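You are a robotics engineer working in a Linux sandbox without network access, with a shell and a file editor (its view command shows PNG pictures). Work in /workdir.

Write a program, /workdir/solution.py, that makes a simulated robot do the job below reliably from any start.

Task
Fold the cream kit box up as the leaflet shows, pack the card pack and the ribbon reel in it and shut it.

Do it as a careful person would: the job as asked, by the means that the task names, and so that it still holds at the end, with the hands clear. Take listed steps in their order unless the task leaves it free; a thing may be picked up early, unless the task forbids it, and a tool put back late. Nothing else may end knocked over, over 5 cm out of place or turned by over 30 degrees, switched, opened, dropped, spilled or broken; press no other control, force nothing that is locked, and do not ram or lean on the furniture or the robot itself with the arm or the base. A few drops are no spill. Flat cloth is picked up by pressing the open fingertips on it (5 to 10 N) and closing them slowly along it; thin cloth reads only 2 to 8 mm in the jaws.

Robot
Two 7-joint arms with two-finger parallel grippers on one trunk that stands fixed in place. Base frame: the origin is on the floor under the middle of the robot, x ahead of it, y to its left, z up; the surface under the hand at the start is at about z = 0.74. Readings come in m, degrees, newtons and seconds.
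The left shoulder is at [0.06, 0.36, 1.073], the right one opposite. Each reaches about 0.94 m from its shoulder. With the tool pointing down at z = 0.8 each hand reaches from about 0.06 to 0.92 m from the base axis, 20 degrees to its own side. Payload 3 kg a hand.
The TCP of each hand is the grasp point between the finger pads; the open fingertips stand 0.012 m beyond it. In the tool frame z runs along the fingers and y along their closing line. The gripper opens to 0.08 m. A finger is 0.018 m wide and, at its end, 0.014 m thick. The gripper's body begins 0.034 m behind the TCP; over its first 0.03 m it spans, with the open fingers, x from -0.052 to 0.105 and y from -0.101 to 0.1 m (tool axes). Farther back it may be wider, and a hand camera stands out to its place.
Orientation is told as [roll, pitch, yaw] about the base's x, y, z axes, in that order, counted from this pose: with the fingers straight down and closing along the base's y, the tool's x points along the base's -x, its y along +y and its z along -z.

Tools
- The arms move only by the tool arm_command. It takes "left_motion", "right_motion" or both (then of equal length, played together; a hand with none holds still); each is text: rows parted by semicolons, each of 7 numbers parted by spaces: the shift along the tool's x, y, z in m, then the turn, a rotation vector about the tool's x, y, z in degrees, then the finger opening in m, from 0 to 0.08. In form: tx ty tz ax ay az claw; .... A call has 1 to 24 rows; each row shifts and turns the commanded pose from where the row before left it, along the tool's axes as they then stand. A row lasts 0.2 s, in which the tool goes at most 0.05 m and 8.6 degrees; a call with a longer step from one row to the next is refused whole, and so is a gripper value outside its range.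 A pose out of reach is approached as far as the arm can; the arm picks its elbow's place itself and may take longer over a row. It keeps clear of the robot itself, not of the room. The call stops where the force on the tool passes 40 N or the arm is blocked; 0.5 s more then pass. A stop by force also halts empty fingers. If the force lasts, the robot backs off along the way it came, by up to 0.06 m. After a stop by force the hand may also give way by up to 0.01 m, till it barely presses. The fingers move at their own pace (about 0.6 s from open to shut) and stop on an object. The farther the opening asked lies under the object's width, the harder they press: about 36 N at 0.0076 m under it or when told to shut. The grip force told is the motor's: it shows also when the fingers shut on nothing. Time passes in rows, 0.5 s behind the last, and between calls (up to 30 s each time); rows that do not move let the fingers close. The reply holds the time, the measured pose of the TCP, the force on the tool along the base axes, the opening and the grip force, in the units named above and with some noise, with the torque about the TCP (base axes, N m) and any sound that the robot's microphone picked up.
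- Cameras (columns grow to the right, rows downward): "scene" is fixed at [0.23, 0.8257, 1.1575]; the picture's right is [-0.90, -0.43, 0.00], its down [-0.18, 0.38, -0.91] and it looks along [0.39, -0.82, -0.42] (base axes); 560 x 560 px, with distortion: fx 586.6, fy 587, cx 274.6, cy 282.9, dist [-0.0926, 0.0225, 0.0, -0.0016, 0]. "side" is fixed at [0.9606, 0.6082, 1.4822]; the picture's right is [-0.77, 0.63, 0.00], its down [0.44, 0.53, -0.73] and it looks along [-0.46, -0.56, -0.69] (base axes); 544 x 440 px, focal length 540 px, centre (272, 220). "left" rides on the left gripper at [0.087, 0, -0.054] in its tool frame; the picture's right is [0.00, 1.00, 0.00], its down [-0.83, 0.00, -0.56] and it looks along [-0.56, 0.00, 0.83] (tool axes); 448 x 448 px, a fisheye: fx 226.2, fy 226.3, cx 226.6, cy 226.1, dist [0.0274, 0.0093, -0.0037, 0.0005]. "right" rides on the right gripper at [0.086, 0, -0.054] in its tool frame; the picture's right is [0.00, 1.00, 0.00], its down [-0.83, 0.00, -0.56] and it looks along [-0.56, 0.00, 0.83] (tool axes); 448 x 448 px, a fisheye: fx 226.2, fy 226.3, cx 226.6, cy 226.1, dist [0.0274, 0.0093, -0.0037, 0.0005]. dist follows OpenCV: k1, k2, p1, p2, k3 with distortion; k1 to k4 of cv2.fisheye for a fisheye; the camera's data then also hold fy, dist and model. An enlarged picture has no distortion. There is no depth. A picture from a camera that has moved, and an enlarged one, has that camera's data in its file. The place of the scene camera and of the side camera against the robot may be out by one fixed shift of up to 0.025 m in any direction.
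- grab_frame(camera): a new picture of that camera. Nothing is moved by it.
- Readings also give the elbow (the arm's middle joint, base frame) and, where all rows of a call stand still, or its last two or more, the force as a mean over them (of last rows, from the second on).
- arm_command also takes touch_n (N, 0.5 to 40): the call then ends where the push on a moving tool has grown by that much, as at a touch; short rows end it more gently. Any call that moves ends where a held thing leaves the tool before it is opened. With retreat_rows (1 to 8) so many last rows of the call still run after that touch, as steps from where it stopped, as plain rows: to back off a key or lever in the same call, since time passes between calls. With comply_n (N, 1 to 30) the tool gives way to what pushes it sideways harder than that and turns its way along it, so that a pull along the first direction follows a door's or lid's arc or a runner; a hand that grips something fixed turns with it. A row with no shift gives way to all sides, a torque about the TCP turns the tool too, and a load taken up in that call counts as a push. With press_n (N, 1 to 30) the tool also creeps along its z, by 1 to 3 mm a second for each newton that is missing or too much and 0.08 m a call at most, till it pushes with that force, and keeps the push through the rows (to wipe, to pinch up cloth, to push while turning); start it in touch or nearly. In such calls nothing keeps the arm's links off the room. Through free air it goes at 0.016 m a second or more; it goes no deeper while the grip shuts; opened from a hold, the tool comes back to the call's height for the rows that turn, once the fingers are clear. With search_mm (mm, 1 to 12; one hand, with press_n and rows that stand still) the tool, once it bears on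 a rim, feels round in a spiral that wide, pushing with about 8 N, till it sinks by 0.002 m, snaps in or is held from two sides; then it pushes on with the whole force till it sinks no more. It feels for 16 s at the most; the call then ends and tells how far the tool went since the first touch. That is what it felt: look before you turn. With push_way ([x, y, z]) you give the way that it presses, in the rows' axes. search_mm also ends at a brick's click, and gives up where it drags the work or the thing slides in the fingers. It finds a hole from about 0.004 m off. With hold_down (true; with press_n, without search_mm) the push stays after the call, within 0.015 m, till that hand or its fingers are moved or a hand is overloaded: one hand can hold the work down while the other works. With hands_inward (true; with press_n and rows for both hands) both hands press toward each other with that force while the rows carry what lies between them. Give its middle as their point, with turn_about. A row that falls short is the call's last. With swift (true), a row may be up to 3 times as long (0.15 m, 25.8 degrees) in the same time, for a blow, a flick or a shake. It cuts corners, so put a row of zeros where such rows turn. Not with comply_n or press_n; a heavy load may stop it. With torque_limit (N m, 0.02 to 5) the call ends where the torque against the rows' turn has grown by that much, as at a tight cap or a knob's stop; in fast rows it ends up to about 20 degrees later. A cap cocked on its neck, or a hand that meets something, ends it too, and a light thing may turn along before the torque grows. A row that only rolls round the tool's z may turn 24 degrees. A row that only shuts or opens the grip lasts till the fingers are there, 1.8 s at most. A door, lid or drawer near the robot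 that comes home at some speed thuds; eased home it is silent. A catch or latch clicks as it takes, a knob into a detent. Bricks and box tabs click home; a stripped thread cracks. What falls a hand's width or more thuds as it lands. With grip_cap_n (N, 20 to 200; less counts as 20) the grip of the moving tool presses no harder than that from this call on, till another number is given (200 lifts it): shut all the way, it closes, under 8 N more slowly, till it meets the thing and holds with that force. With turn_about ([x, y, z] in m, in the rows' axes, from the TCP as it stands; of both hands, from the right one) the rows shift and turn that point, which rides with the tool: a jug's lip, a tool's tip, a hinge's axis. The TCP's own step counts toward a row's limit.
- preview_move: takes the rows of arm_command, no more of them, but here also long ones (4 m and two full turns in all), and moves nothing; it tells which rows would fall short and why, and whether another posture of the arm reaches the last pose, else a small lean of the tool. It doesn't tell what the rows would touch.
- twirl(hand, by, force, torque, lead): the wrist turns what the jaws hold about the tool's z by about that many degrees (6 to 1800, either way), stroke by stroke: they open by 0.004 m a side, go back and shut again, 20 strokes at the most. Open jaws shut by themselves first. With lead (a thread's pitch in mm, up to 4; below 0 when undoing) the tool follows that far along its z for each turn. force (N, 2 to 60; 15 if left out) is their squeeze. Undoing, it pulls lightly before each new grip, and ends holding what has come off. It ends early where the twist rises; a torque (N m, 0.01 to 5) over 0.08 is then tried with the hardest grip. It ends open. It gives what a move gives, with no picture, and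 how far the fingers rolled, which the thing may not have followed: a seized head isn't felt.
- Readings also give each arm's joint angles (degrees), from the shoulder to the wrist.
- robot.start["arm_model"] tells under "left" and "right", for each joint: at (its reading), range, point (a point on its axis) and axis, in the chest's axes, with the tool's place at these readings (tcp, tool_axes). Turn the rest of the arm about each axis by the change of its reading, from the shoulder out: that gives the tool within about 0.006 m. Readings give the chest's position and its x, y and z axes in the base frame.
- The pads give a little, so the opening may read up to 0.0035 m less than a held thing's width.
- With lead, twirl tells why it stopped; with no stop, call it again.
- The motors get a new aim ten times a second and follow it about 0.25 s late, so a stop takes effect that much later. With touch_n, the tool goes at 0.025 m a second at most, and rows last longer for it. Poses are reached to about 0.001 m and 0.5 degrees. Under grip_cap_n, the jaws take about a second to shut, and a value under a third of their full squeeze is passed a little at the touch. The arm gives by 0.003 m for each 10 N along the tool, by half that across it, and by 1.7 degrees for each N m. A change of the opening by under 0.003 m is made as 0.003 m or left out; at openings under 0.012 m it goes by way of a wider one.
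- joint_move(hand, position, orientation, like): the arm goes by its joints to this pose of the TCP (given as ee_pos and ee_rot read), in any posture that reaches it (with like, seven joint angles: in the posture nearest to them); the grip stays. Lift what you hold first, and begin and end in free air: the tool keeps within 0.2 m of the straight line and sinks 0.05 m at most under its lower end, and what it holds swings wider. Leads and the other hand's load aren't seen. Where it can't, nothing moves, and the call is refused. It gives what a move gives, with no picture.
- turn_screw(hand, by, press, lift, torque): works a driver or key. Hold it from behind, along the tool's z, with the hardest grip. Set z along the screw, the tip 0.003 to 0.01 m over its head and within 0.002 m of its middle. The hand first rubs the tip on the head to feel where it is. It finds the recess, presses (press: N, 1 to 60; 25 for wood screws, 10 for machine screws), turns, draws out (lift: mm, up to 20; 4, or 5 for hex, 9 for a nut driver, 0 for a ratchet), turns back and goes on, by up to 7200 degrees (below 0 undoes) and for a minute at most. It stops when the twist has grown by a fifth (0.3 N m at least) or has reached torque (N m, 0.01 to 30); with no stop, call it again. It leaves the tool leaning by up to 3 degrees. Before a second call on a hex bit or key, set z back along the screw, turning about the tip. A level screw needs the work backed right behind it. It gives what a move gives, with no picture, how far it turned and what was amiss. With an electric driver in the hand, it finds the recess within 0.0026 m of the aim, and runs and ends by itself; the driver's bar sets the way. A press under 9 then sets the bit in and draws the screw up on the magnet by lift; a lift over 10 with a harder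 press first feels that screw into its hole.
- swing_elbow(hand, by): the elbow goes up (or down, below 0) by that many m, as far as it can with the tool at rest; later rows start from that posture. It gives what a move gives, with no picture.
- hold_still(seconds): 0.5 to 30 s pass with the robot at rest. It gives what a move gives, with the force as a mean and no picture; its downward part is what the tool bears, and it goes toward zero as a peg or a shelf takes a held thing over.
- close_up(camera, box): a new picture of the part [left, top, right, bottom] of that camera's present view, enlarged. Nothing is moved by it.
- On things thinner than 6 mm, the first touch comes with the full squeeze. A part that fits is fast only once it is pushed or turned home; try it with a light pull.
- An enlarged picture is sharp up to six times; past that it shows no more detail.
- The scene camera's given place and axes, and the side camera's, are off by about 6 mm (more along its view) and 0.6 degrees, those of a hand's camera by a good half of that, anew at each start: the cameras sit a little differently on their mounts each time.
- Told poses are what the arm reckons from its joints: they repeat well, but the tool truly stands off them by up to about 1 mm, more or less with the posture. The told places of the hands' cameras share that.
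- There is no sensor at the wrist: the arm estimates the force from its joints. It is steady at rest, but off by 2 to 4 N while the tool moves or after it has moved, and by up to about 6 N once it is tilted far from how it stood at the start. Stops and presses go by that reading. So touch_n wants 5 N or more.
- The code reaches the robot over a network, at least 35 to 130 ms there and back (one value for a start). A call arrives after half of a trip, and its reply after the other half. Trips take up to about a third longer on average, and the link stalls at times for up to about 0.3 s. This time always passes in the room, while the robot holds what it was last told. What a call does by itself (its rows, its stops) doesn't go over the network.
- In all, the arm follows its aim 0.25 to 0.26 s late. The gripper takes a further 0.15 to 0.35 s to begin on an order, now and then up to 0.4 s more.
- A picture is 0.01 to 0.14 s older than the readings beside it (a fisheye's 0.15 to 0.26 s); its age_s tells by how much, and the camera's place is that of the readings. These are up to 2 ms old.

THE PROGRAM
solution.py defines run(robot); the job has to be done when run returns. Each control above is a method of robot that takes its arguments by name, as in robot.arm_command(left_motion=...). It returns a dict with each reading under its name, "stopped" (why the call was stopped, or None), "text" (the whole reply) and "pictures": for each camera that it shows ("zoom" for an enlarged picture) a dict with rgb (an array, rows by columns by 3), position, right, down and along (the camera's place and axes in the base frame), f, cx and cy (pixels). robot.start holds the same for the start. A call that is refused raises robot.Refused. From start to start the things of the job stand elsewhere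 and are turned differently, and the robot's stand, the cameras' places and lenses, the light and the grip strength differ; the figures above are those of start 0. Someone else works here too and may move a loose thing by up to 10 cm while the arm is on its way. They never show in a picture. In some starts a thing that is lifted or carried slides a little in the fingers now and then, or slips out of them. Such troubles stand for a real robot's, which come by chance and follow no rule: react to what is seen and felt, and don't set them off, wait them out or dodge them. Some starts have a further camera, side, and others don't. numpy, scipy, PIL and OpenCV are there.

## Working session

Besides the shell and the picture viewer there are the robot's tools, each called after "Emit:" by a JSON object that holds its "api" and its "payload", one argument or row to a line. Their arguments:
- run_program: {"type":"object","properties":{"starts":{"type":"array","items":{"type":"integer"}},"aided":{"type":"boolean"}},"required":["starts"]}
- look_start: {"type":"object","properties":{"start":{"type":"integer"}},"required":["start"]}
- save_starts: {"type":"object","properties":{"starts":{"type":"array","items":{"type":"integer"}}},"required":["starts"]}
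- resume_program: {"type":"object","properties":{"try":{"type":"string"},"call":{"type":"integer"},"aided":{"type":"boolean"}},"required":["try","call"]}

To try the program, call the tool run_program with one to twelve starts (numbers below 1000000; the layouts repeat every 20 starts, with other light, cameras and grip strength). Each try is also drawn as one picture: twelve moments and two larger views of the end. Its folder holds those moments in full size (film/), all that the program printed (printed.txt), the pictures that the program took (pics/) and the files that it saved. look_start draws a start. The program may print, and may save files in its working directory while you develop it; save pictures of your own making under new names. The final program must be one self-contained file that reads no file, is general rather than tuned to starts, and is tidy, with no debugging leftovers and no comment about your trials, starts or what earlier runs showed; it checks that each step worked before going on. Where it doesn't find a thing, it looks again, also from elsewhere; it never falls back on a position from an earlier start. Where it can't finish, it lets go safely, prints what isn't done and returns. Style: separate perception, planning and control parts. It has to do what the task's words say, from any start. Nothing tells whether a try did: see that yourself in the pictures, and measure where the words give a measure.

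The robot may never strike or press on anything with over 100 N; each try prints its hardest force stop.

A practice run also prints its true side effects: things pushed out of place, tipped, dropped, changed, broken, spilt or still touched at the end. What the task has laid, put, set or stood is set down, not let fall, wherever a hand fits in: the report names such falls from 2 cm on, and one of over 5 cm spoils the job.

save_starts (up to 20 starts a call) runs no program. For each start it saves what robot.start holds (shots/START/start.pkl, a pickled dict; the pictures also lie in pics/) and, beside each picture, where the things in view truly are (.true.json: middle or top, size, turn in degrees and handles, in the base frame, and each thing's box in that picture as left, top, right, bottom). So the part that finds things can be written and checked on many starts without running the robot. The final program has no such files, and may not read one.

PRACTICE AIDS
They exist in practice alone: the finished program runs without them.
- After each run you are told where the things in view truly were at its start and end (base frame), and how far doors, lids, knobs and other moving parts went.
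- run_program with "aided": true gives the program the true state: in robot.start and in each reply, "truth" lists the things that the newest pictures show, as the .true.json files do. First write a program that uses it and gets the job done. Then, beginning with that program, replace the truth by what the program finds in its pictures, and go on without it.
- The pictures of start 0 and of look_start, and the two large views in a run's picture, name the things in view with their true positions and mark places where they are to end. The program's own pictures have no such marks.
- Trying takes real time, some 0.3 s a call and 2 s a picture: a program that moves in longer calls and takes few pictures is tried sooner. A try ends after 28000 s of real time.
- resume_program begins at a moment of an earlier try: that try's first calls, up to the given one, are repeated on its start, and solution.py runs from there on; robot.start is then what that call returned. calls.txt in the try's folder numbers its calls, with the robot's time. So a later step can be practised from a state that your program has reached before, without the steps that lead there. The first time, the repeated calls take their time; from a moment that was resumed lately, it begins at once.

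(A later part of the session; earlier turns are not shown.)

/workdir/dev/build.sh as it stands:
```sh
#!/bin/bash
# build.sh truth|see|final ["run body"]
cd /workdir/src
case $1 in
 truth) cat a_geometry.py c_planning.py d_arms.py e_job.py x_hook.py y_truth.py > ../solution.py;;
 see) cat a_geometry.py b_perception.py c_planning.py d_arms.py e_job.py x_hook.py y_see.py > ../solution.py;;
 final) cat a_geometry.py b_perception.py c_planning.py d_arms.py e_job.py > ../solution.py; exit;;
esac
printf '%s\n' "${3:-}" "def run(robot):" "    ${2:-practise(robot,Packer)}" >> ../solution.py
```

```bash
cd /workdir && cat src/e_job.py
```

```text
# ======================================================================================
# Control: the job, stage by stage
# ======================================================================================

ATTEMPTS = 4
SIDES = (FAR, NEAR)

Stage = namedtuple("Stage", "what action done usual")


class Packer:
    """Each stage starts and ends with both hands parked, where their cameras see the whole box."""

    def __init__(self, robot):
        self.arms = Arms(robot)
        self.eyes = Eyes(robot, self.arms)
        self.box = self.table = self.goal = None
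        self.holder = None
        self.packed = set()

    # ---- moving and looking, in the box frame

    def move(self, hand, path, **options):
        return self.arms.move({hand: [self.box.to_world(pose) for pose in path]}, **options)

    def travel(self, hand, *path, step=40.0):
        return self.arms.travel({hand: [self.box.to_world(pose) for pose in path]}, step)

    def ready(self, hand, *path, elbow=0):
        for pose in path:
            self.travel(hand, pose)
            self.arms.set_elbow(hand, elbow)

    def force(self, hand):
        return self.arms.force(hand) @ self.box.axes

    def angle(self, *names):
        return sum(self.box.angles[name] for name in names)

    def below(self, kind, least):
        """The sides on which that kind of panel is folded by less than least."""
        return [side for side in SIDES if self.angle(part(kind, side)) < least]

    def look(self, usual=None):
        """Follows the box through the small shifts that working on it causes."""
        box = self.eyes.follow(self.box, usual or {})
        if box is None:
            raise Blocked("the box is not where it was")
        self.box = box

    def park(self):
        for hand in sorted(HANDS, key=lambda hand: hand == self.holder):
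            self.arms.withdraw(hand)
        self.holder = None
        for share in (0.6, 1.0):
            self.arms.travel({hand: [on_the_way(hand, self.arms.aim[hand], self.box.to_world(pose), share)]
                              for hand, pose in PARKED.items()})
            for hand in HANDS:
                self.arms.set_elbow(hand, 0)

    def inspect(self, usual):
        box = self.eyes.find_box(self.box, usual)
        if box is None:
            self.arms.travel({hand: [pose] for hand, pose in survey_views().items()})
            box = self.eyes.find_box(self.box, usual)
            if box is None:
                raise Unfinished("the box is out of sight")
        shifted = np.linalg.norm(box.origin - self.box.origin) > 25
        self.box = box
        if shifted:
            self.park()
            self.box = self.eyes.find_box(box, usual) or box

    # ---- skills

    def approach(self, hand, above, pose):
        """Comes down gently, in case something stands in the way."""
        self.travel(hand, above)
        if not self.move(hand, [pose], step=10, touch_n=10):
            raise Blocked("something is in the way")

    def bear_down(self, hand, force, tare):
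        self.holder = hand
        self.arms.bear_down(hand, force, tare)

    def hold(self, spot):
        self.approach(spot.hand, spot.pose(62), spot.pose(8))
        self.move(spot.hand, [spot.pose(2)], settle=2)
        self.bear_down(spot.hand, spot.force, self.arms.force(spot.hand))

    def bite(self, panel, push, stops=(9, 18, 30, 48), ramp=10):
        """Raises a flat panel: the fingers push on its cut edge and carry it up by friction."""
        hand, length = panel.hand, panel.length

        def go(points, **options):
            self.move(hand, [panel.pose(*point) for point in points], settle=2, **options)
            return panel.point_of(self.box.from_world(self.arms.pose(hand))), panel.in_plane(self.force(hand))

        self.travel(hand, panel.above(70))
        self.look()
        self.travel(hand, panel.above(10))
        _, tare = go([(length + 7, 10)])
        aim = vec(length - 3, -1)
        point, force = go([(length + 6, -0.5), aim], step=4)
        for _ in range(3):
            missing = push - (force - tare)[0]
            if missing < 2:
                break
            aim[0] -= min(0.36 * missing, 4)
            point, force = go([aim])
        offset = vec(point[0] - length, aim[1])
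        squeeze, angle = point[0] - aim[0], 0
        for stop in stops:
            point, force = go([(*offset + panel.underside(a, length) - squeeze * heading(a) * (1, 0.8),
                                np.interp(a, (1, 9), (-2, ramp))) for a in blend(angle, stop, 4)])
            wanted = push * (1 - max(0, stop - 20) / 90)
            squeeze += np.clip(0.3 * (wanted - (force - tare) @ heading(stop)), -2.5, 2.5)
            angle = stop
        self.move(hand, [panel.above(point[1] + 4)], step=10)
        self.travel(hand, panel.above(80))

    def sweep(self, panel, top, dwell=10):
        """Folds a raised panel past its place and lets the crease set."""
        down, over, back = panel.sweep(top)
        self.travel(panel.hand, *down[:1], step=20)
        self.move(panel.hand, down[1:] + over, step=10, settle=2)
        self.arms.wait(dwell)
        self.travel(panel.hand, *back, step=20)

    def bite_and_sweep(self, panel, top, dwell=10):
        if self.angle(panel.name) < RAISED:
            self.bite(panel, 9)
        self.travel(panel.hand, panel.above(80))
        self.look({panel.name: 18})
        self.sweep(panel, top, dwell)

    def fold_ear(self, hand, side, end, top=147):
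        self.travel(hand, ear_pose(side, end, 0, 65, 16))
        self.travel(hand, ear_pose(side, end, 0, 15, 16), step=20)
        self.move(hand, [ear_pose(side, end, 0, 15, back) for back in (10, 5, 0)]
                  + [ear_pose(side, end, angle) for angle in blend(0, top, 19)], settle=2)
        self.arms.wait(8)
        self.travel(hand, *[ear_pose(side, end, angle) for angle in blend(top, 45, 7)], ear_pose(side, end, 45, 85))

    def nudge_side(self, side):
        """Stands a side up again after its ears have pulled it back."""
        self.travel(LEFT, nudge_pose(side, 108, 90))
        self.move(LEFT, [nudge_pose(side, 108, 42), nudge_pose(side, HALF_X, 42)], step=20, settle=2)
        self.travel(LEFT, nudge_pose(side, 104, 42), nudge_pose(side, 104, 90), step=20)

    # ---- the stages

    def survey(self):
        """Finds the blank, calibrates the hand cameras on it and maps the table."""
        for shift in (0, 60, -50):
            self.arms.travel({hand: [moved(pose, shift * X)] for hand, pose in survey_views().items()})
            box = self.eyes.find_blank()
            if box is None:
                continue
            for views in calibration_views(box):
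                self.arms.travel({hand: [pose] for hand, pose in views.items()})
                self.eyes.add_views()
            self.box = self.eyes.calibrate(box)
            if self.box is not None:
                self.table = self.eyes.map_table(self.box)
                self.goal = choose_place(self.table)
                return
        raise Unfinished("the flat box is out of sight")

    def in_place(self):
        return np.all(np.abs(self.box.place - self.goal) < (8, 8, 3))

    def slide_blank(self):
        """Pushes the flat blank by two of its corners, the fingertips just above the table."""
        corners = pushing_poses(self.box, self.goal)

        def paths(places, z):
            return {hand: [self.box.placed(*place).to_world(moved(corners[hand], z * Z)) for place in places]
                    for hand in HANDS}

        self.arms.travel(paths([self.box.place], 130))
        self.arms.travel(paths([self.box.place], 50))
        self.look()
        self.arms.travel(paths([self.box.place], 12))
        self.arms.travel(paths([self.box.place], 1), step=5)
        route = slide_route(self.table, self.box.place, self.goal)
        for first in range(0, len(route), 14):
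            self.arms.travel(paths(route[first:first + 14], 1))
        self.box = self.box.placed(*self.goal)
        self.arms.travel(paths([self.goal], 100))

    def raise_edges(self):
        self.ready(LEFT, at((0, 170, 150), attitude(45)))
        self.ready(RIGHT, at((0, -180, 130), DOWN, 0.0))
        self.hold(ON_BASE)
        if self.angle("wall top", "inner wall") < 1.5 * RAISED:
            self.bite(FRONT_EDGE, 14, (10, 22, 36, 55, 72), ramp=-2)
            self.look({"inner wall": 25})
        for side in self.below("side", RAISED):
            panel = SIDE_EDGES[side]
            aside = at((side * 160, -120, 90), panel.axes)
            self.ready(RIGHT, at((0, -150, 90), panel.axes))
            self.travel(RIGHT, aside)
            self.bite(panel, 10)
            self.travel(RIGHT, aside)
            self.box = self.box.folded({panel.name: 18})

    def hold_lid(self, spot):
        self.ready(LEFT, at((0, 220, 150), attitude(45)))
        self.hold(spot)

    def stand_sides(self):
        self.hold_lid(ON_LID)
        for side in self.below("side", STANDING)[::-1]:
            panel = SIDE_FACES[side]
            self.travel(RIGHT, at((side * 60, -20, 100), panel.axes, 0.0), panel.above(80))
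            self.look()
            self.sweep(panel, 153)
            self.box = self.box.folded({panel.name: 86})
        self.travel(RIGHT, at((60, -60, 110), DOWN))

    def fold_front_ears(self):
        self.hold_lid(ON_LID)
        self.look()
        for side in self.below("front ear", STANDING):
            self.ready(RIGHT, at((0, -110, 100), attitude(90), 0.0))
            self.fold_ear(RIGHT, side, -1)

    def fold_back_ears(self):
        self.hold(ON_FRONT_WALL)
        self.look()
        for side in self.below("back ear", STANDING)[::-1]:
            self.ready(LEFT, at((0, 110, 100), attitude(-90), 0.0))
            self.fold_ear(LEFT, side, 1)
        self.ready(LEFT, at((0, 110, 100), attitude(-90), 0.0))
        for side in self.below("side", UPRIGHT):
            self.nudge_side(side)

    def raise_front_wall(self):
        axes = attitude(90, 0, 31)
        self.ready(RIGHT, at((-30, -150, 120), DOWN))
        self.ready(LEFT, at((40, 160, 140), attitude(45)))
        self.approach(LEFT, at((HALF_X + 2, 35, 80), axes, 40.0), at((HALF_X + 2, 35, 38), axes))
        tare = self.arms.force(LEFT)
        self.arms.jaws(LEFT, 0.0)
        self.arms.resync(LEFT)
        self.bear_down(LEFT, 22, tare)
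        self.look({"far side": 90})
        under, up, back = scoop_paths()
        self.travel(RIGHT, scoop_pose(-195, 70, 38))
        self.move(RIGHT, under, step=20)
        self.move(RIGHT, up, settle=2)
        self.arms.wait(6)
        self.travel(RIGHT, *back)

    def lock_front_wall(self):
        self.ready(RIGHT, at((0, -170, 125), DOWN))
        self.hold_lid(ON_LID_ROOT)
        self.look()
        path = roll_path()
        self.travel(RIGHT, at((0, -195, 125), attitude(0, 0, -30), ROLL_GAP), path[0])
        self.move(RIGHT, path[1:], settle=2)
        self.move(RIGHT, [astride_front(-80, z, ROLL_GAP) for z in (60, 19)], step=6, settle=2)
        self.arms.clicks = 0
        for y, gap in ((-72, 34), (-70, 24), (-69, 15), (-68.5, 10)):
            self.arms.insist({RIGHT: [self.box.to_world(astride_front(y, 19, gap))]}, settle=4)
        z = 17.0
        while z > -3 and self.arms.clicks < 2 and self.force(RIGHT)[2] < 29:
            z -= min(4, 0.28 * (33 - self.force(RIGHT)[2]))
            self.arms.insist({RIGHT: [self.box.to_world(astride_front(-68.5, z, 10))]}, step=2, settle=2)
        self.arms.wait(5)
        self.arms.insist({RIGHT: [self.box.to_world(astride_front(-68.5, 16, 10))]})
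        self.arms.insist({RIGHT: [self.box.to_world(astride_front(-76, 16, WIDE_OPEN))]}, settle=4)

    def fold_far_wing(self):
        self.ready(LEFT, at((120, 270, 140), DOWN, 0.0))
        self.ready(RIGHT, at((-30, -40, 150), attitude(59)), BESIDE_WING[FAR].pose(100))
        self.hold(BESIDE_WING[FAR])
        self.bite_and_sweep(WINGS[FAR], 151)

    def fold_near_wing(self):
        self.ready(LEFT, at((70, 290, 150), attitude(36), 30.0))
        self.ready(RIGHT, at((-110, 40, 150), attitude(150), 0.0), at((-140, 187, 100), attitude(180)))
        self.hold(BESIDE_WING[NEAR])
        self.bite_and_sweep(WINGS[NEAR], 151)
        self.travel(RIGHT, at((-130, 40, 140), attitude(180)))

    def crease_flap(self):
        self.ready(LEFT, FLAP_EDGE.above(110))
        self.ready(RIGHT, at((-15, 110, 130), BESIDE_FLAP.axes))
        self.hold(BESIDE_FLAP)
        self.bite_and_sweep(FLAP_EDGE, 103, dwell=4)

    def raise_back_wall(self):
        self.ready(RIGHT, bar_on_rim_pose(85), elbow=18)
        self.approach(RIGHT, bar_on_rim_pose(45), bar_on_rim_pose(8))
        tare = self.arms.force(RIGHT)
        self.move(RIGHT, [bar_on_rim_pose(-8)], touch_n=6)
        self.arms.resync(RIGHT)
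        self.bear_down(RIGHT, 23, tare)
        self.look()
        if self.angle("back wall") < RAISED:
            self.approach(LEFT, wing_grip_pose(0, 0, height=80)._replace(gap=30.0), wing_grip_pose(0, 0))
            self.arms.jaws(LEFT, 0.0)
            self.move(LEFT, [wing_grip_pose(wall, min(4, 0.4 * wall), min(0.5, wall / 10))
                             for wall in blend(0, 44, 20)], settle=2)
            self.arms.wait(5)
            self.move(LEFT, [wing_grip_pose(wall, 1) for wall in blend(44, 16, 7)], settle=2)
            self.arms.jaws(LEFT, 30.0)
            self.arms.resync(LEFT)
            self.travel(LEFT, wing_grip_pose(16, 1, height=90), at((60, 290, 150), attitude(-90, 0, 10)))
        self.travel(LEFT, at((0, 290, 150), attitude(-90, 0, 25), 0.0), at((0, 260, 40), attitude(-90, 0, 35)))
        up, back = lid_raising_paths()
        self.move(LEFT, up, step=10, settle=2)
        self.arms.wait(8)
        self.travel(LEFT, *back)

    def pack(self, name):
        thing = self.eyes.find_thing(name)
        grip = at((*thing.position[:2], thing.bottom + GRIP_HEIGHT), attitude(thing.yaw), WIDE_OPEN)
        self.arms.travel({RIGHT: [moved(grip, 100 * Z)]})
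        self.arms.set_elbow(RIGHT, 0)
        self.arms.travel({RIGHT: [grip]})
        self.arms.jaws(RIGHT, thing.width - 8)
        self.arms.travel({RIGHT: [moved(self.arms.aim[RIGHT], 75 * Z)]})
        self.travel(RIGHT, seat_pose(name, 80))
        self.travel(RIGHT, seat_pose(name, 10))
        self.move(RIGHT, [seat_pose(name, -3)], touch_n=5)
        self.arms.resync(RIGHT)
        self.arms.jaws(RIGHT, thing.width + 8)
        self.packed.add(name)

    def shut_lid(self):
        self.ready(RIGHT, ON_FRONT_CORNER.pose(62))
        self.hold(ON_FRONT_CORNER)
        self.look()
        fold, enter, home = closing_paths()
        self.ready(LEFT, at((CUP_X, 280, 200), DOWN, CUP_GAP))
        self.travel(LEFT, at((CUP_X, 250, 170), fold[0].axes), fold[0])
        self.move(LEFT, fold[1:], settle=2)
        self.move(LEFT, enter, settle=2)
        self.arms.resync(RIGHT)
        start = self.arms.aim[RIGHT]
        self.arms.travel({RIGHT: [moved(start, 10 * Z), moved(start, self.box.axes @ vec(0, -50, 14))]}, step=10)
        self.holder = None
        self.travel(RIGHT, at((-30, -250, 120), attitude(90)))
        self.move(LEFT, home, settle=2)
        self.arms.wait(10)

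    def stages(self):
        def both(kind, angle):
            return {part(kind, side): angle for side in SIDES}

        def packing(name):
            return Stage("pack the " + name, lambda: self.pack(name), lambda: name in self.packed, {})

        angle, below = self.angle, self.below
        return [
            Stage("slide the blank within easy reach", self.slide_blank, self.in_place, {}),
            Stage("raise the edges of the walls", self.raise_edges,
                  lambda: not below("side", RAISED) and angle("wall top", "inner wall") >= 1.5 * RAISED,
                  {**both("side", 18), "inner wall": 25}),
            Stage("stand the sides up", self.stand_sides, lambda: not below("side", STANDING),
                  {**both("side", 86), **both("front ear", -8), **both("back ear", -8)}),
            Stage("fold the front ears in", self.fold_front_ears, lambda: not below("front ear", STANDING),
                  {**both("side", 80), **both("front ear", 86)}),
            Stage("fold the back ears in", self.fold_back_ears,
                  lambda: not below("back ear", STANDING) and not below("side", UPRIGHT - 3),
                  {**both("side", 88), **both("back ear", 86)}),
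            Stage("raise the front wall", self.raise_front_wall, lambda: angle("front wall") >= 32,
                  {"front wall": 46}),
            Stage("roll the front wall in and lock its tabs", self.lock_front_wall,
                  lambda: angle("front wall") >= 84 and self.arms.clicks > 0,
                  {"front wall": 90, "wall top": 80, "inner wall": 100}),
            Stage("fold the lid's far wing", self.fold_far_wing, lambda: angle("far wing") >= 82, {"far wing": 88}),
            Stage("fold the lid's near wing", self.fold_near_wing, lambda: angle("near wing") >= 82,
                  {"near wing": 88}),
            Stage("crease the lid's flap", self.crease_flap, lambda: angle("flap") >= 42, {"flap": 58}),
            Stage("raise the back wall", self.raise_back_wall, lambda: angle("back wall") >= 33, {"back wall": 43}),
            packing("card pack"),
            packing("ribbon reel"),
            Stage("shut the lid", self.shut_lid, lambda: angle("back wall", "lid") >= 174,
                  {"back wall": 88, "lid": 92, "flap": 86})]

    def carry_out(self, stage):
        for _ in range(ATTEMPTS):
            if stage.done():
                return
            try:
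                stage.action()
            except Blocked:
                pass
            self.park()
            self.inspect(stage.usual)
        if not stage.done():
            raise Unfinished(f"it did not work in {ATTEMPTS} attempts")


def run(robot):
    packer = Packer(robot)
    packer.survey()
    packer.park()
    packer.inspect({})
    for stage in packer.stages():
        packer.carry_out(stage)
```

```bash
cd /workdir && cat src/x_hook.py src/y_truth.py; cat dev/rec.py dev/drys.sh
```

```text
# ---------------------------------------------------------------- practice hook
import json, pickle, traceback
np.set_printoptions(precision=1, suppress=True, linewidth=200)
def log(*a):
    with open('log.txt','a') as f: print(*a,file=f)
TRUE_NAMES={'front wall':'front wall','wall top':'wall top','inner wall':'inner wall','back wall':'back wall','lid':'lid','flap':'lid flap'}
for _s,_w in ((NEAR,'left'),(FAR,'right')):
    TRUE_NAMES.update({part('side',_s):_w+' side',part('front ear',_s):_w+' front ear',part('back ear',_s):_w+' back ear',part('wing',_s):_w+' lid wing'})
SHORT={n:''.join(w[0] for w in n.split()) for n in CREASES}; SHORT.update({'front wall':'FW','wall top':'WT','inner wall':'IW','back wall':'BW','lid':'L','flap':'F'})
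class Rec:
    def __init__(s,robot,n=0):
        s.robot=robot; s.start=robot.start; s.n=n; s.T={}; s.calls=[]; s.note(robot.start); s.last=robot.start; s.Refused=robot.Refused
    def note(s,r):
        for t in r.get('truth',[]): s.T[t['name'].replace('cream kit box ','')]=dict(t,n=s.n)
    def __getattr__(s,name):
        def call(**kw):
            r=getattr(s.robot,name)(**kw); s.n+=1; s.note(r)
            if 'left_ee_pos' in r: s.last=r
            s.calls.append((s.n,name,kw,{k:v for k,v in r.items() if k not in ('pictures','truth','text')},{k:t.get('now') for k,t in s.T.items() if 'now' in t and t['n']==s.n},s.T.get('cream kit box')))
            extra=[l for l in r.get('text','').split('\n') if l.strip() and not l.startswith(('t:','left_','right_','chest','left joints','right joints','stops so far'))]
            if extra and name not in ('grab_frame','close_up') and 'touch_n' not in kw: log(f'   #{s.n} !',' / '.join(extra)[-160:])
            return r
        return call
    def true_box(s,old=None,fresh=3):
        T=s.T
        if 'cream kit box' not in T: return None
        b=T['cream kit box']; ang={n:(T[t]['now'] if t in T else 0.0) for n,t in TRUE_NAMES.items()}
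        box=Box(b['centre'][0]*1000,b['centre'][1]*1000,b['yaw'],ang)
        use=[n for n in ('front wall','back wall','lid','flap','near side','far side','wall top') if TRUE_NAMES[n] in T and T[TRUE_NAMES[n]]['n']==b['n']]
        F=box.frames(); A=np.array([box.origin]+[F[n][0]@(PANELS[n].hinge+MID*Z)+F[n][1] for n in use])[:,:2]
        B=np.array([b['centre']]+[T[TRUE_NAMES[n]]['pivot'] for n in use])[:,:2]*1000
        a,c=A-A.mean(0),B-B.mean(0); d=np.degrees(np.arctan2((a[:,0]*c[:,1]-a[:,1]*c[:,0]).sum(),(a*c).sum()+1e4))
        o=B.mean(0)+turn(Z,d)[:2,:2]@(A[0]-A.mean(0))
        return Box(o[0],o[1],box.yaw+d,ang)
def brief(box,old=None):
    return f"({box.x:.1f},{box.y:.1f},{box.yaw:.1f}) "+' '.join(f'{SHORT[n]}={a:.0f}' for n,a in box.angles.items() if abs(a-(old.angles[n] if old else 0))>1.5)
def practise(robot,cls,first=None,last=None,n=0,prepare=None):
    global REC,P
    if 'arm_model' not in robot.start: robot.start['arm_model']=ARM_MODEL
    REC=Rec(robot,n); P=cls(REC)
    try:
        if prepare: prepare(P)
        else: P.survey(); P.park(); P.inspect({})
        stages=P.stages(); names=[s.what for s in stages]; i0=[i for i,s in enumerate(names) if first in s][0] if first else 0; i1=[i for i,s in enumerate(names) if last in s][0] if last else len(names)
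        for st in stages[i0:i1+1]:
            def action(st=st):
                log(f'== #{REC.n} t={REC.last["t"]:.0f} {st.what}')
                try: st.action()
                except Blocked as e:
                    log(f'BLOCKED #{REC.n}',str(e)[:60],[f'{f.name}:{f.lineno}' for f in traceback.extract_tb(e.__traceback__)[1:] if f.name not in ('move','travel')]); raise
            P.carry_out(st._replace(action=action))
        log(f'== #{REC.n} end',brief(REC.true_box()) if REC.true_box() else '')
    except Exception as e:
        log(f'FAIL #{REC.n}',repr(e)[:200],[f'{f.name}:{f.lineno}' for f in traceback.extract_tb(e.__traceback__)[1:]],'\n  ',brief(REC.true_box()) if REC.true_box() else '','\n  ',REC.last['left_joint angles'],REC.last['right_joint angles'],REC.last['left_ft_force'],REC.last['right_ft_force'])
        REC.grab_frame(camera='scene')
    pickle.dump(REC.calls,open('rec.pkl','wb'))
def from_truth(P):
    P.box=P.eyes.shoot('resume'); P.table=TrueTable(REC.T,P.box); P.goal=P.box.place
ARM_MODEL={'left': {'at': [17.8, 14.94, 4.77, 103.96, -1.48, 61.18, 23.02], 'range': [[-164.0, 164.0], [-99.0, 99.0], [-164.0, 164.0], [6.0, 174.0], [-164.0, 164.0], [-33.0, 179.0], [-209.0, 119.0]], 'point': [[0.06, 0.36, 0.0], [0.06, 0.36, 0.0], [0.1376, 0.3351, 0.3053], [0.2111, 0.3043, 0.2841], [0.5579, 0.1586, 0.171], [0.5579, 0.1586, 0.171], [0.6388, 0.1241, 0.064]], 'axis': [[0.0, 0.0, -1.0], [0.3057, 0.9521, 0.0], [-0.2455, 0.0788, -0.9662], [0.3812, 0.9242, -0.0215], [-0.8057, 0.3436, 0.4826], [0.3928, 0.9196, 0.0011], [0.0, -0.0012, 1.0]], 'slides': [False, False, False, False, False, False, False], 'tcp': [0.6388, 0.1243, -0.036], 'tool_axes': [[-1.0, 0.0019, 0.0], [0.0019, 1.0, 0.0012], [0.0, 0.0012, -1.0]]}, 'right': {'at': [2.01, -28.75, 4.63, 147.84,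 2.53, 60.84, 4.8], 'range': [[-164.0, 164.0], [-99.0, 99.0], [-164.0, 164.0], [6.0, 174.0], [-164.0, 164.0], [-33.0, 179.0], [-209.0, 119.0]], 'point': [[0.06, -0.36, 0.0], [0.06, -0.36, 0.0], [-0.0919, -0.3653, 0.277], [-0.0201, -0.3562, 0.3166], [0.3538, -0.3209, 0.2016], [0.3538, -0.3209, 0.2016], [0.4415, -0.3135, 0.0946]], 'axis': [[0.0, 0.0, 1.0], [-0.0351, 0.9994, 0.0], [-0.4807, -0.0169, 0.8767], [-0.1057, 0.9936, -0.0388], [0.8703, 0.0736, -0.4869], [-0.0844, 0.9964, -0.0003], [0.0004, -0.0003, -1.0]], 'slides': [False, False, False, False, False, False, False], 'tcp': [0.4416, -0.3135, -0.0054], 'tool_axes': [[-1.0, -0.0007, -0.0004], [-0.0007, 1.0, -0.0003], [0.0004, -0.0003, -1.0]]}}
Thing=namedtuple('Thing','position yaw bottom width')
class TrueTable:
    def __init__(s,T,box):
        s.rects=[]; s.near_edge=box.x-250
        if 'goods board' in T: t=T['goods board']; s.rects.append((vec(*t['centre'][:2])*1000,t['yaw'],vec(60,150)))
        if 'leaflet' in T: t=T['leaflet']; s.rects.append((vec(*t['centre'][:2])*1000,t['yaw'],vec(210,96.5)))
    def room(s,p):
        out=np.full(p.shape[:-1],99.0)
        for c,yaw,h in s.rects:
            q=np.abs((p-c)@turn(Z,yaw)[:2,:2])-h
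            out=np.minimum(out,np.linalg.norm(np.maximum(q,0),axis=-1)+np.minimum(q.max(-1),0))
        return out
class Eyes:
    def __init__(s,robot,arms): s.robot,s.arms=robot,arms; s.old=None
    def shoot(s,tag,prior=None,expected=None):
        for h in HANDS:
            if not PICTURES: break
            s.robot.grab_frame(camera=h)
        b=s.robot.true_box()
        with open('looks.jsonl','a') as f:
            print(json.dumps(dict(tag=tag,n=s.robot.n,box=[b.x,b.y,b.yaw],angles=b.angles,expected=expected,tilt=s.robot.T['cream kit box']['tilt'],stale=[n for n,t in TRUE_NAMES.items() if s.robot.T.get(t,{'n':0})['n']<s.robot.n-2],
                prior=prior and [prior.x,prior.y,prior.yaw,prior.angles],things={k:s.robot.T.get(k) for k in ('card pack','ribbon reel','goods board','leaflet')},
                hands={h:[list(s.arms.pose(h).position),s.arms.pose(h).axes.tolist(),s.arms.pose(h).gap] for h in HANDS})),file=f)
        log(f'  #{s.robot.n} {tag} {brief(b,s.old)}',f"tilt{s.robot.T['cream kit box']['tilt']}" if s.robot.T['cream kit box']['tilt'] else ''); s.old=b
        return b
    def find_blank(s): return s.shoot('survey')
    def add_views(s): s.shoot('calib')
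    def calibrate(s,box): return s.robot.true_box()
    def map_table(s,b):
        t=TrueTable(s.robot.T,b); log('  goal',choose_place(t),len(t.rects)); return t
    def follow(s,box,expected): return s.shoot('look',box,expected)
    def find_box(s,box,expected): return s.shoot('PARK',box,expected)
    def find_thing(s,name):
        t=s.robot.T[name]; p=vec(*t['centre'])*1000
        s.arms.travel({RIGHT:[at((p[0],p[1],TABLE_Z+130),attitude(0),WIDE_OPEN)]}); s.shoot('thing')
        t=s.robot.T[name]; p=vec(*t['centre'])*1000
        return Thing(p,(t['yaw']+180)%180-90,p[2]-8,55 if name=='card pack' else 52)
PICTURES=True
import sys,pickle,numpy as np
np.set_printoptions(precision=1,suppress=True,linewidth=200)
d,a,b=sys.argv[1],int(sys.argv[2]),int(sys.argv[3]); names=sys.argv[4:]
for n,name,kw,r,ang,box in pickle.load(open(f'/workdir/runs/{d}/rec.pkl','rb')):
    if a<=n<=b and 'left_ee_pos' in r and name!='grab_frame':
        o=f'#{n}'
        for h in ('left','right'):
            if h+'_motion' in kw or name!='arm_command': o+=f" {h[0].upper()}{np.array(r[h+'_ee_pos'])*1000} F{np.array(r[h+'_ft_force'])} g{r[h+'_finger_gap']*1000:.0f}"+(f" q{np.round(r[h+'_joint angles']).astype(int)}" if 'q' in names else '')
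        print(o,np.round(np.array(box['centre'][:2])*1000).astype(int),int(box['yaw']),f"t{box['tilt']}" if box['tilt'] else '',' '.join(f"{ang.get(k)}" for k in names if k!='q'),r.get('heard') or '')
#!/bin/bash
# drys.sh "x y yaw" ... ; env STEPS
cd /workdir; i=0
for p in "$@"; do python3 dev/dry2.py $p $STEPS > /tmp/dry_$i.txt 2>&1 & i=$((i+1)); if (( i % 2 == 0 )); then wait; fi; done; wait
for ((k=0;k<i;k++)); do cat /tmp/dry_$k.txt; done
```

```bash
cd /workdir && dev/build.sh truth && python3 -c "import ast;ast.parse(open('solution.py').read())" && nproc && free -g && ls runs | tail -5
```

```text
2
               total        used        free      shared  buff/cache   available
Mem:               3           0           3           0           0           3
Swap:              0           0           0
056_start11
056_start15
057_start11
057_start15
057_start2
```

Emit:
{"api": "run_program", "payload": {
  "starts": [15,11,2],
  "aided": true
}}

```text
start 15: the program ran to its end; ended at 700 s after 357 calls; force stops 3, the hardest at 48 N; side effects: none; picture: runs/058_start15/film.png
truly, at the start (base frame, m): cream kit box middle [0.422, 0.168, 0.741], turned 0.0 degrees; card pack middle [0.446, -0.186, 0.756], turned -76.0 degrees; cream kit box inside top [0.422, 0.17, 0.743], turned 0.0 degrees; ribbon reel middle [0.573, -0.162, 0.756], turned -79.0 degrees; leaflet middle [0.721, 0.217, 0.873], turned -101.0 degrees; cream kit box right back ear middle [0.534, 0.261, 0.741], turned to 0.0 degrees (shut 90.0, open 0.0); cream kit box right lid wing middle [0.523, 0.352, 0.741], turned to 0.0 degrees (shut 90.0, open 0.0); cream kit box right side middle [0.535, 0.168, 0.741], turned to -0.0 degrees (shut 90.0, open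 0.0); cream kit box back wall middle [0.421, 0.261, 0.741], turned to -0.0 degrees (shut 90.0, open 0.0); cream kit box lid middle [0.421, 0.349, 0.741], turned to -0.0 degrees (shut 90.0, open 0.0); cream kit box lid flap middle [0.421, 0.433, 0.741], turned to 0.0 degrees (shut 90.0, open 0.0); goods board middle [0.515, -0.173, 0.744], turned -79.0 degrees; cream kit box right front ear middle [0.535, 0.076, 0.741], turned to -0.0 degrees (shut 90.0, open 0.0); cream kit box left lid wing middle [0.319, 0.352, 0.741], turned to 0.0 degrees (shut 90.0, open 0.0); cream kit box left back ear middle [0.308, 0.26, 0.741], turned to 0.0 degrees (shut 90.0, open 0.0); cream kit box front wall middle [0.422, 0.075, 0.741], turned to -0.0 degrees (shut 90.0, open 0.0)
truly, at the end (base frame, m): cream kit box middle [0.418, 0.129, 0.742], turned 0.0 degrees; card pack middle [0.446, -0.186, 0.756], turned -76.0 degrees; cream kit box inside top [0.418, 0.131, 0.743], turned 0.0 degrees; ribbon reel middle [0.573, -0.162, 0.756], turned -79.0 degrees; cream kit box inner wall middle [0.418, 0.046, 0.794], turned to 75.1 degrees (shut 90.0, open 0.0); cream kit box wall top middle [0.418, 0.023, 0.781], turned to 39.0 degrees (shut 90.0, open 0.0); cream kit box front wall middle [0.418, 0.043, 0.759], turned to 42.6 degrees (shut 90.0, open 0.0); cream kit box left front ear middle [0.36, 0.064, 0.769], turned to 86.0 degrees (shut 90.0, open 0.0); cream kit box right front ear middle [0.477, 0.063, 0.77], turned to 85.8 degrees (shut 90.0, open 0.0); cream kit box left side middle [0.331, 0.129, 0.769], turned to 87.9 degrees (shut 90.0, open 0.0); cream kit box right side middle [0.506, 0.129, 0.769], turned to 87.0 degrees (shut 90.0, open 0.0); cream kit box lid flap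 middle [0.419, 0.394, 0.742], turned to 0.1 degrees (shut 90.0, open 0.0); cream kit box lid middle [0.419, 0.31, 0.741], turned to 0.8 degrees (shut 90.0, open 0.0); cream kit box left back ear middle [0.36, 0.195, 0.77], turned to 85.4 degrees (shut 90.0, open 0.0); cream kit box right back ear middle [0.477, 0.194, 0.77], turned to 85.2 degrees (shut 90.0, open 0.0); cream kit box right lid wing middle [0.521, 0.313, 0.742], turned to 0.3 degrees (shut 90.0, open 0.0)
truly, parts that move: cream kit box right back ear turns from 90 (shut) to 0 (open) degrees: 0 at the start, -21 to 144.8 on the way, 85.2 at the end; cream kit box right lid wing turns from 90 (shut) to 0 (open) degrees: 0 at the start, 0 to 0.3 on the way, 0.3 at the end; cream kit box right side turns from 90 (shut) to 0 (open) degrees: -0 at the start, -0 to 145.5 on the way, 87 at the end; cream kit box back wall turns from 90 (shut) to 0 (open) degrees: -0 at the start, -4.3 to 0.9 on the way, -1.2 at the end; cream kit box lid turns from 90 (shut) to 0 (open) degrees: -0 at the start, -0.3 to 3.9 on the way, 0.8 at the end; cream kit box lid flap turns from 90 (shut) to 0 (open) degrees: 0 at the start, 0 to 0.1 on the way, 0.1 at the end; cream kit box right front ear turns from 90 (shut) to 0 (open) degrees: -0 at the start, -20.8 to 145.1 on the way, 85.8 at the end; cream kit box left lid wing turns from 90 (shut) to 0 (open) degrees: 0 at the start, 0 to 0.3 on the way, 0.3 at the end

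start 11: the program ran to its end; ended at 659 s after 324 calls; force stops 3, the hardest at 48 N; side effects: none; picture: runs/058_start11/film.png
truly, at the start (base frame, m): cream kit box middle [0.686, 0.09, 0.741], turned 15.0 degrees; card pack middle [0.662, -0.247, 0.756], turned -92.0 degrees; cream kit box inside top [0.686, 0.091, 0.743], turned 15.0 degrees; ribbon reel middle [0.792, -0.257, 0.756], turned -95.0 degrees; cream kit box lid middle [0.64, 0.265, 0.741], turned to -0.0 degrees (shut 90.0, open 0.0); cream kit box left lid wing middle [0.541, 0.243, 0.741], turned to 0.0 degrees (shut 90.0, open 0.0); cream kit box back wall middle [0.663, 0.18, 0.741], turned to -0.0 degrees (shut 90.0, open 0.0); cream kit box lid flap middle [0.62, 0.346, 0.741], turned to 0.0 degrees (shut 90.0, open 0.0); cream kit box left back ear middle [0.553, 0.151, 0.741], turned to 0.0 degrees (shut 90.0, open 0.0); cream kit box right lid wing middle [0.738, 0.294, 0.741], turned to 0.0 degrees (shut 90.0, open 0.0); cream kit box right back ear middle [0.772, 0.208, 0.741], turned to 0.0 degrees (shut 90.0, open 0.0); cream kit box left side middle [0.576, 0.061, 0.741], turned to -0.0 degrees (shut 90.0, open 0.0); cream kit box right side middle [0.796, 0.118, 0.741], turned to -0.0 degrees (shut 90.0, open 0.0); goods board middle [0.732, -0.252, 0.744], turned -95.0 degrees; cream kit box front wall middle [0.709, 0.0, 0.741], turned to -0.0 degrees (shut 90.0, open 0.0); cream kit box left front ear middle [0.6, -0.028, 0.741], turned to -0.0 degrees (shut 90.0, open 0.0)
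truly, at the end (base frame, m): cream kit box middle [0.551, 0.104, 0.742], turned 1.0 degrees; card pack middle [0.662, -0.247, 0.756], turned -92.0 degrees; cream kit box inside top [0.551, 0.105, 0.743], turned 1.0 degrees; ribbon reel middle [0.792, -0.257, 0.756], turned -95.0 degrees; cream kit box inner wall middle [0.552, 0.021, 0.795], turned to 72.5 degrees (shut 90.0, open 0.0); cream kit box wall top middle [0.553, -0.002, 0.781], turned to 39.7 degrees (shut 90.0, open 0.0); cream kit box front wall middle [0.552, 0.018, 0.76], turned to 43.2 degrees (shut 90.0, open 0.0); cream kit box left front ear middle [0.494, 0.037, 0.769], turned to 84.6 degrees (shut 90.0, open 0.0); cream kit box right front ear middle [0.612, 0.039, 0.77], turned to 85.8 degrees (shut 90.0, open 0.0); cream kit box left side middle [0.463, 0.102, 0.768], turned to 87.9 degrees (shut 90.0, open 0.0); cream kit box right side middle [0.639, 0.105, 0.768], turned to 85.5 degrees (shut 90.0, open 0.0); cream kit box lid flap middle [0.546, 0.368, 0.742], turned to 0.3 degrees (shut 90.0, open 0.0); cream kit box lid middle [0.548, 0.285, 0.741], turned to 0.7 degrees (shut 90.0, open 0.0); cream kit box left back ear middle [0.491, 0.168, 0.77], turned to 84.7 degrees (shut 90.0, open 0.0); cream kit box right back ear middle [0.609, 0.172, 0.771], turned to 82.3 degrees (shut 90.0, open 0.0); cream kit box left lid wing middle [0.446, 0.286, 0.742], turned to 0.4 degrees (shut 90.0, open 0.0)
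truly, parts that move: cream kit box lid turns from 90 (shut) to 0 (open) degrees: -0 at the start, -0.2 to 1 on the way, 0.7 at the end; cream kit box left lid wing turns from 90 (shut) to 0 (open) degrees: 0 at the start, 0 to 0.4 on the way, 0.4 at the end; cream kit box back wall turns from 90 (shut) to 0 (open) degrees: -0 at the start, -1.1 to 1.1 on the way, -1 at the end; cream kit box lid flap turns from 90 (shut) to 0 (open) degrees: 0 at the start, 0 to 0.3 on the way, 0.3 at the end; cream kit box left back ear turns from 90 (shut) to 0 (open) degrees: 0 at the start, -24.9 to 144 on the way, 84.7 at the end; cream kit box right lid wing turns from 90 (shut) to 0 (open) degrees: 0 at the start, 0 to 0.4 on the way, 0.4 at the end; cream kit box right back ear turns from 90 (shut) to 0 (open) degrees: 0 at the start, -13.9 to 144.1 on the way, 82.3 at the end; cream kit box left side turns from 90 (shut) to 0 (open) degrees: -0 at the start, -0 to 146.8 on the way, 87.9 at the end

start 2: the program ran to its end; ended at 690 s after 347 calls; force stops 4, the hardest at 49 N; side effects: none; picture: runs/058_start2/film.png
truly, at the start (base frame, m): cream kit box middle [0.471, 0.112, 0.741], turned 1.0 degrees; card pack middle [0.551, -0.203, 0.756], turned 91.0 degrees; cream kit box inside top [0.471, 0.114, 0.743], turned 1.0 degrees; ribbon reel middle [0.421, -0.198, 0.756], turned 88.0 degrees; leaflet middle [0.712, 0.125, 0.873], turned -90.0 degrees; cream kit box right back ear middle [0.583, 0.206, 0.741], turned to 0.0 degrees (shut 90.0, open 0.0); goods board middle [0.481, -0.2, 0.744], turned 88.0 degrees; cream kit box right lid wing middle [0.571, 0.298, 0.741], turned to 0.0 degrees (shut 90.0, open 0.0); cream kit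 box right side middle [0.584, 0.114, 0.741], turned to -0.0 degrees (shut 90.0, open 0.0); cream kit box inner wall middle [0.472, -0.04, 0.741], turned to -0.0 degrees (shut 90.0, open 0.0); cream kit box back wall middle [0.47, 0.206, 0.741], turned to -0.0 degrees (shut 90.0, open 0.0); cream kit box lid middle [0.469, 0.294, 0.741], turned to -0.0 degrees (shut 90.0, open 0.0); cream kit box wall top middle [0.472, -0.011, 0.741], turned to -0.0 degrees (shut 90.0, open 0.0); cream kit box front wall middle [0.472, 0.019, 0.741], turned to -0.0 degrees (shut 90.0, open 0.0); cream kit box lid flap middle [0.468, 0.377, 0.741], turned to 0.0 degrees (shut 90.0, open 0.0); cream kit box right front ear middle [0.585, 0.021, 0.741], turned to -0.0 degrees (shut 90.0, open 0.0)
truly, at the end (base frame, m): cream kit box middle [0.447, 0.104, 0.742], turned 0.0 degrees; card pack middle [0.551, -0.203, 0.756], turned 91.0 degrees; cream kit box inside top [0.447, 0.106, 0.743], turned 0.0 degrees; ribbon reel middle [0.42, -0.196, 0.756], turned 85.0 degrees; cream kit box inner wall middle [0.447, 0.022, 0.795], turned to 73.5 degrees (shut 90.0, open 0.0); cream kit box wall top middle [0.447, -0.002, 0.781], turned to 39.5 degrees (shut 90.0, open 0.0); cream kit box front wall middle [0.447, 0.018, 0.76], turned to 43.2 degrees (shut 90.0, open 0.0); cream kit box right front ear middle [0.506, 0.039, 0.77], turned to 85.7 degrees (shut 90.0, open 0.0); cream kit box left front ear middle [0.389, 0.038, 0.769], turned to 85.3 degrees (shut 90.0, open 0.0); cream kit box left side middle [0.36, 0.104, 0.769], turned to 88.5 degrees (shut 90.0, open 0.0); cream kit box right side middle [0.535, 0.104, 0.768], turned to 86.2 degrees (shut 90.0, open 0.0); cream kit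 box lid flap middle [0.446, 0.369, 0.742], turned to 0.8 degrees (shut 90.0, open 0.0); cream kit box lid middle [0.447, 0.285, 0.741], turned to 0.7 degrees (shut 90.0, open 0.0); cream kit box left back ear middle [0.389, 0.169, 0.769], turned to 85.4 degrees (shut 90.0, open 0.0); cream kit box right back ear middle [0.506, 0.17, 0.771], turned to 84.6 degrees (shut 90.0, open 0.0); cream kit box left lid wing middle [0.345, 0.288, 0.742], turned to 1.4 degrees (shut 90.0, open 0.0)
truly, parts that move: cream kit box right back ear turns from 90 (shut) to 0 (open) degrees: 0 at the start, -17.6 to 144 on the way, 84.6 at the end; cream kit box right lid wing turns from 90 (shut) to 0 (open) degrees: 0 at the start, 0 to 1 on the way, 1 at the end; cream kit box right side turns from 90 (shut) to 0 (open) degrees: -0 at the start, -0 to 144.1 on the way, 86.2 at the end; cream kit box inner wall turns from 90 (shut) to 0 (open) degrees: -0 at the start, -0 to 127.6 on the way, 73.5 at the end; cream kit box back wall turns from 90 (shut) to 0 (open) degrees: -0 at the start, -1.1 to 0.3 on the way, -1 at the end; cream kit box lid turns from 90 (shut) to 0 (open) degrees: -0 at the start, -0.2 to 1 on the way, 0.7 at the end; cream kit box wall top turns from 90 (shut) to 0 (open) degrees: -0 at the start, -0 to 69.7 on the way, 39.5 at the end; cream kit box front wall turns from 90 (shut) to 0 (open) degrees: -0 at the start, -0.2 to 90.6 on the way, 43.2 at the end
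```

```bash
cd /workdir && for s in 15 11 2; do echo "--- $s"; cat runs/058_start$s/log.txt | cut -c1-220; done
```

```text
--- 15
  #3 survey (421.6,167.6,0.2)  
  #6 calib (421.6,167.6,0.2)  
  #9 calib (421.6,167.6,0.2)  
  goal [416. 116.   0.] 2
  #18 PARK (421.6,167.7,0.2)  
== #18 t=22 slide the blank within easy reach
  #22 look (421.6,167.6,0.2)  
  #37 PARK (413.7,118.4,-0.8)  
== #37 t=51 raise the edges of the walls
  #49 look (413.7,118.4,-0.9)  
  #62 look (413.7,121.3,-0.8) WT=3 IW=27 
  #69 look (413.7,121.3,-0.8)  
  #90 look (411.7,119.6,-1.7) fs=18 
  #113 PARK (415.9,120.1,-0.0) ns=18 
== #113 t=166 stand the sides up
  #124 look (415.9,120.3,-0.0)  
  #132 look (416.2,120.4,0.1) ns=87 nfe=-10 nbe=-11 
  #147 PARK (415.8,120.7,0.1) fs=86 ffe=-8 fbe=-8 
== #147 t=250 fold the front ears in
  #157 look (415.8,120.6,0.2)  
  #180 PARK (415.6,121.3,0.1) ns=81 nfe=86 fs=80 ffe=86 
== #180 t=340 fold the back ears in
  #187 look (415.6,121.3,0.1)  
  #217 PARK (415.2,120.4,0.1) ns=88 nbe=86 fs=87 fbe=86 
== #217 t=432 raise the front wall
  #226 look (417.4,121.4,-0.3) fs=91 
  #242 PARK (416.6,122.9,-0.8) FW=47 fs=87 
== #242 t=487 roll the front wall in and lock its tabs
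  #255 look (416.7,123.3,-0.8)  
   #269 ! stopped in row 1 (right hand): the held thing left the tool; the commanded pose is now the measured one
  #282 PARK (416.3,124.1,-0.8) FW=52 WT=39 IW=74 
== #282 t=561 roll the front wall in and lock its tabs
  #293 look (416.1,124.2,-0.8)  
   #296 ! stopped in row 8 (right hand): the force on the tool passed its limit at 48 N (the readings are from after the stop); the commanded pose is now the measured one
BLOCKED #296 stopped in row 8 (right hand): the force on the tool passed  ['lock_front_wall:942']
  #307 PARK (416.8,125.6,-0.7) FW=48 
== #307 t=608 roll the front wall in and lock its tabs
  #318 look (416.7,125.7,-0.8)  
   #321 ! stopped in row 7 (right hand): the force on the tool passed its limit at 40 N (the readings are from after the stop); the commanded pose is now the measured one
BLOCKED #321 stopped in row 7 (right hand): the force on the tool passed  ['lock_front_wall:942']
  #331 PARK (417.2,128.0,-0.4) FW=45 
== #331 t=652 roll the front wall in and lock its tabs
  #342 look (417.2,128.1,-0.4)  
   #345 ! stopped in row 8 (right hand): the force on the tool passed its limit at 46 N (the readings are from after the stop); the commanded pose is now the measured one
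BLOCKED #345 stopped in row 8 (right hand): the force on the tool passed  ['lock_front_wall:942']
  #356 PARK (418.4,129.1,-0.1) FW=43 
FAIL #356 Unfinished('it did not work in 4 attempts') ['carry_out:1075'] 
   (418.4,129.1,-0.1) FW=43 WT=39 IW=75 ns=88 nfe=86 nbe=85 fs=87 ffe=86 fbe=85 
   [0.9, -23.3, -0.6, 160.8, -0.3, 42.4, -69.7] [38.0, 9.2, 8.5, 133.0, -1.9, 38.1, -41.5] [0.8, 0.1, -0.4] [0.4, 1.5, 0.3]
--- 11
  #3 survey (686.0,89.9,14.6)  
  #6 calib (686.0,89.9,14.6)  
  #9 calib (686.0,89.9,14.6)  
  goal [544.  92.   0.] 1
  #17 PARK (686.0,89.9,14.6)  
== #17 t=21 slide the blank within easy reach
  #21 look (686.1,89.9,14.6)  
  #39 PARK (546.5,90.4,0.2)  
== #39 t=59 raise the edges of the walls
  #50 look (546.4,90.4,0.3)  
  #64 look (546.6,92.6,0.3) WT=3 IW=27 
  #70 look (546.6,92.6,0.3)  
  #89 look (545.6,92.4,-0.3) fs=18 
  #107 PARK (547.3,92.7,0.8) ns=17 
== #107 t=163 stand the sides up
  #116 look (547.3,93.1,0.8)  
  #124 look (548.3,93.6,1.0) ns=87 nfe=-10 nbe=-10 
  #138 PARK (546.8,93.7,0.9) fs=85 
== #138 t=244 fold the front ears in
  #146 look (547.0,93.6,0.9)  
  #166 PARK (546.7,94.4,0.9) ns=82 nfe=85 fs=78 ffe=86 
== #166 t=326 fold the back ears in
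  #173 look (546.6,94.4,0.9)  
  #201 PARK (546.0,93.6,1.0) ns=88 nbe=85 fs=86 fbe=85 
== #201 t=414 raise the front wall
  #210 look (547.7,94.0,0.8) fs=90 
  #224 PARK (547.1,95.3,0.0) FW=46 WT=5 fs=86 fbe=82 
== #224 t=467 roll the front wall in and lock its tabs
  #234 look (547.0,95.4,0.0)  
   #241 ! stopped in row 5 (right hand): the held thing left the tool; the commanded pose is now the measured one
   #250 ! stopped in row 1 (right hand): the held thing left the tool; the commanded pose is now the measured one
  #260 PARK (548.2,99.1,0.5) FW=52 WT=39 IW=72 
== #260 t=535 roll the front wall in and lock its tabs
  #270 look (548.2,99.2,0.5)  
   #273 ! stopped in row 8 (right hand): the force on the tool passed its limit at 48 N (the readings are from after the stop); the commanded pose is now the measured one
BLOCKED #273 stopped in row 8 (right hand): the force on the tool passed  ['lock_front_wall:942']
  #281 PARK (549.2,101.7,0.7) FW=47 
== #281 t=576 roll the front wall in and lock its tabs
  #291 look (549.0,101.6,0.7)  
   #294 ! stopped in row 8 (right hand): the force on the tool passed its limit at 40 N (the readings are from after the stop); the commanded pose is now the measured one
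BLOCKED #294 stopped in row 8 (right hand): the force on the tool passed  ['lock_front_wall:942']
  #302 PARK (549.7,102.8,0.8) FW=45 
== #302 t=618 roll the front wall in and lock its tabs
  #312 look (549.8,102.6,0.9)  
   #315 ! stopped in row 8 (right hand): the force on the tool passed its limit at 46 N (the readings are from after the stop); the commanded pose is now the measured one
BLOCKED #315 stopped in row 8 (right hand): the force on the tool passed  ['lock_front_wall:942']
  #323 PARK (550.8,103.5,1.1) FW=43 
FAIL #323 Unfinished('it did not work in 4 attempts') ['carry_out:1075'] 
   (550.8,103.5,1.1) FW=43 WT=40 IW=72 ns=88 nfe=85 nbe=85 fs=86 ffe=86 fbe=82 
   [17.5, -1.4, -14.3, 137.8, -0.1, 43.5, -65.9] [34.0, 21.0, 1.8, 114.9, -1.0, 44.2, -54.3] [-1.3, 0.3, 0.7] [0.7, -2.2, 1.1]
--- 2
  #3 survey (471.0,112.4,0.7)  
  #6 calib (471.0,112.4,0.7)  
  #9 calib (470.9,112.5,0.6)  
  goal [440.  92.   0.] 2
  #15 PARK (470.8,112.4,0.6)  
== #15 t=19 slide the blank within easy reach
  #19 look (470.9,112.3,0.7)  
  #33 PARK (441.5,92.7,0.1)  
== #33 t=46 raise the edges of the walls
  #45 look (441.4,92.7,0.2)  
  #59 look (440.9,95.7,0.0) WT=6 IW=25 
  #65 look (440.9,95.7,0.0)  
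  #85 look (438.7,94.7,-0.8) fs=18 
  #105 PARK (442.0,95.0,0.6) ns=17 
== #105 t=157 stand the sides up
  #115 look (441.9,95.1,0.6)  
  #123 look (442.4,95.3,0.6) ns=88 nfe=-12 nbe=-12 
  #139 PARK (441.8,95.6,0.6) fs=86 ffe=-5 fbe=-6 
== #139 t=241 fold the front ears in
  #149 look (442.0,95.6,0.7)  
  #173 PARK (441.9,96.3,0.7) ns=81 nfe=85 fs=78 ffe=86 
== #173 t=331 fold the back ears in
  #180 look (441.8,96.3,0.7)  
  #209 PARK (441.6,95.3,0.7) ns=88 nbe=86 fs=86 fbe=85 
== #209 t=422 raise the front wall
  #218 look (443.0,95.3,0.9) fs=90 
  #233 PARK (442.1,97.1,0.0) FW=46 fs=86 
== #233 t=475 roll the front wall in and lock its tabs
  #243 look (442.0,97.2,0.0)  
   #248 ! stopped in row 5 (right hand): the held thing left the tool; the commanded pose is now the measured one
   #250 ! stopped in row 5 (right hand): the held thing left the tool; the commanded pose is now the measured one
   #252 ! stopped in row 5 (right hand): the held thing left the tool; the commanded pose is now the measured one
   #260 ! stopped in row 1 (right hand): the held thing left the tool; the commanded pose is now the measured one
   #262 ! stopped in row 3 (left hand): the force on the tool passed its limit at 40 N (the readings are from after the stop); the commanded pose is now the measured one
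BLOCKED #262 stopped in row 3 (left hand): the force on the tool passed i ['lock_front_wall:952', 'insist:651']
  #274 PARK (444.1,98.1,-0.5) FW=52 WT=39 IW=73 
== #274 t=553 roll the front wall in and lock its tabs
  #284 look (444.0,98.2,-0.5)  
   #287 ! stopped in row 8 (right hand): the force on the tool passed its limit at 46 N (the readings are from after the stop); the commanded pose is now the measured one
BLOCKED #287 stopped in row 8 (right hand): the force on the tool passed  ['lock_front_wall:942']
  #298 PARK (445.3,100.3,-0.2) FW=48 
== #298 t=599 roll the front wall in and lock its tabs
  #307 look (445.0,100.5,-0.3)  
   #310 ! stopped in row 8 (right hand): the force on the tool passed its limit at 49 N (the readings are from after the stop); the commanded pose is now the measured one
BLOCKED #310 stopped in row 8 (right hand): the force on the tool passed  ['lock_front_wall:942']
  #322 PARK (445.9,102.8,-0.0) FW=45 
== #322 t=644 roll the front wall in and lock its tabs
  #331 look (446.0,102.6,0.0)  
   #334 ! stopped in row 8 (right hand): the force on the tool passed its limit at 49 N (the readings are from after the stop); the commanded pose is now the measured one
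BLOCKED #334 stopped in row 8 (right hand): the force on the tool passed  ['lock_front_wall:942']
  #346 PARK (446.8,104.1,0.1) FW=43 
FAIL #346 Unfinished('it did not work in 4 attempts') ['carry_out:1075'] 
   (446.8,104.1,0.1) FW=43 WT=40 IW=74 ns=88 nfe=85 nbe=85 fs=86 ffe=86 fbe=85 
   [5.9, -17.9, -2.0, 155.9, -0.8, 42.0, -65.0] [31.0, 9.8, 11.4, 132.5, -3.0, 38.0, -45.4] [-0.3, -2.1, 0.1] [0.9, 0.1, -0.2]
```

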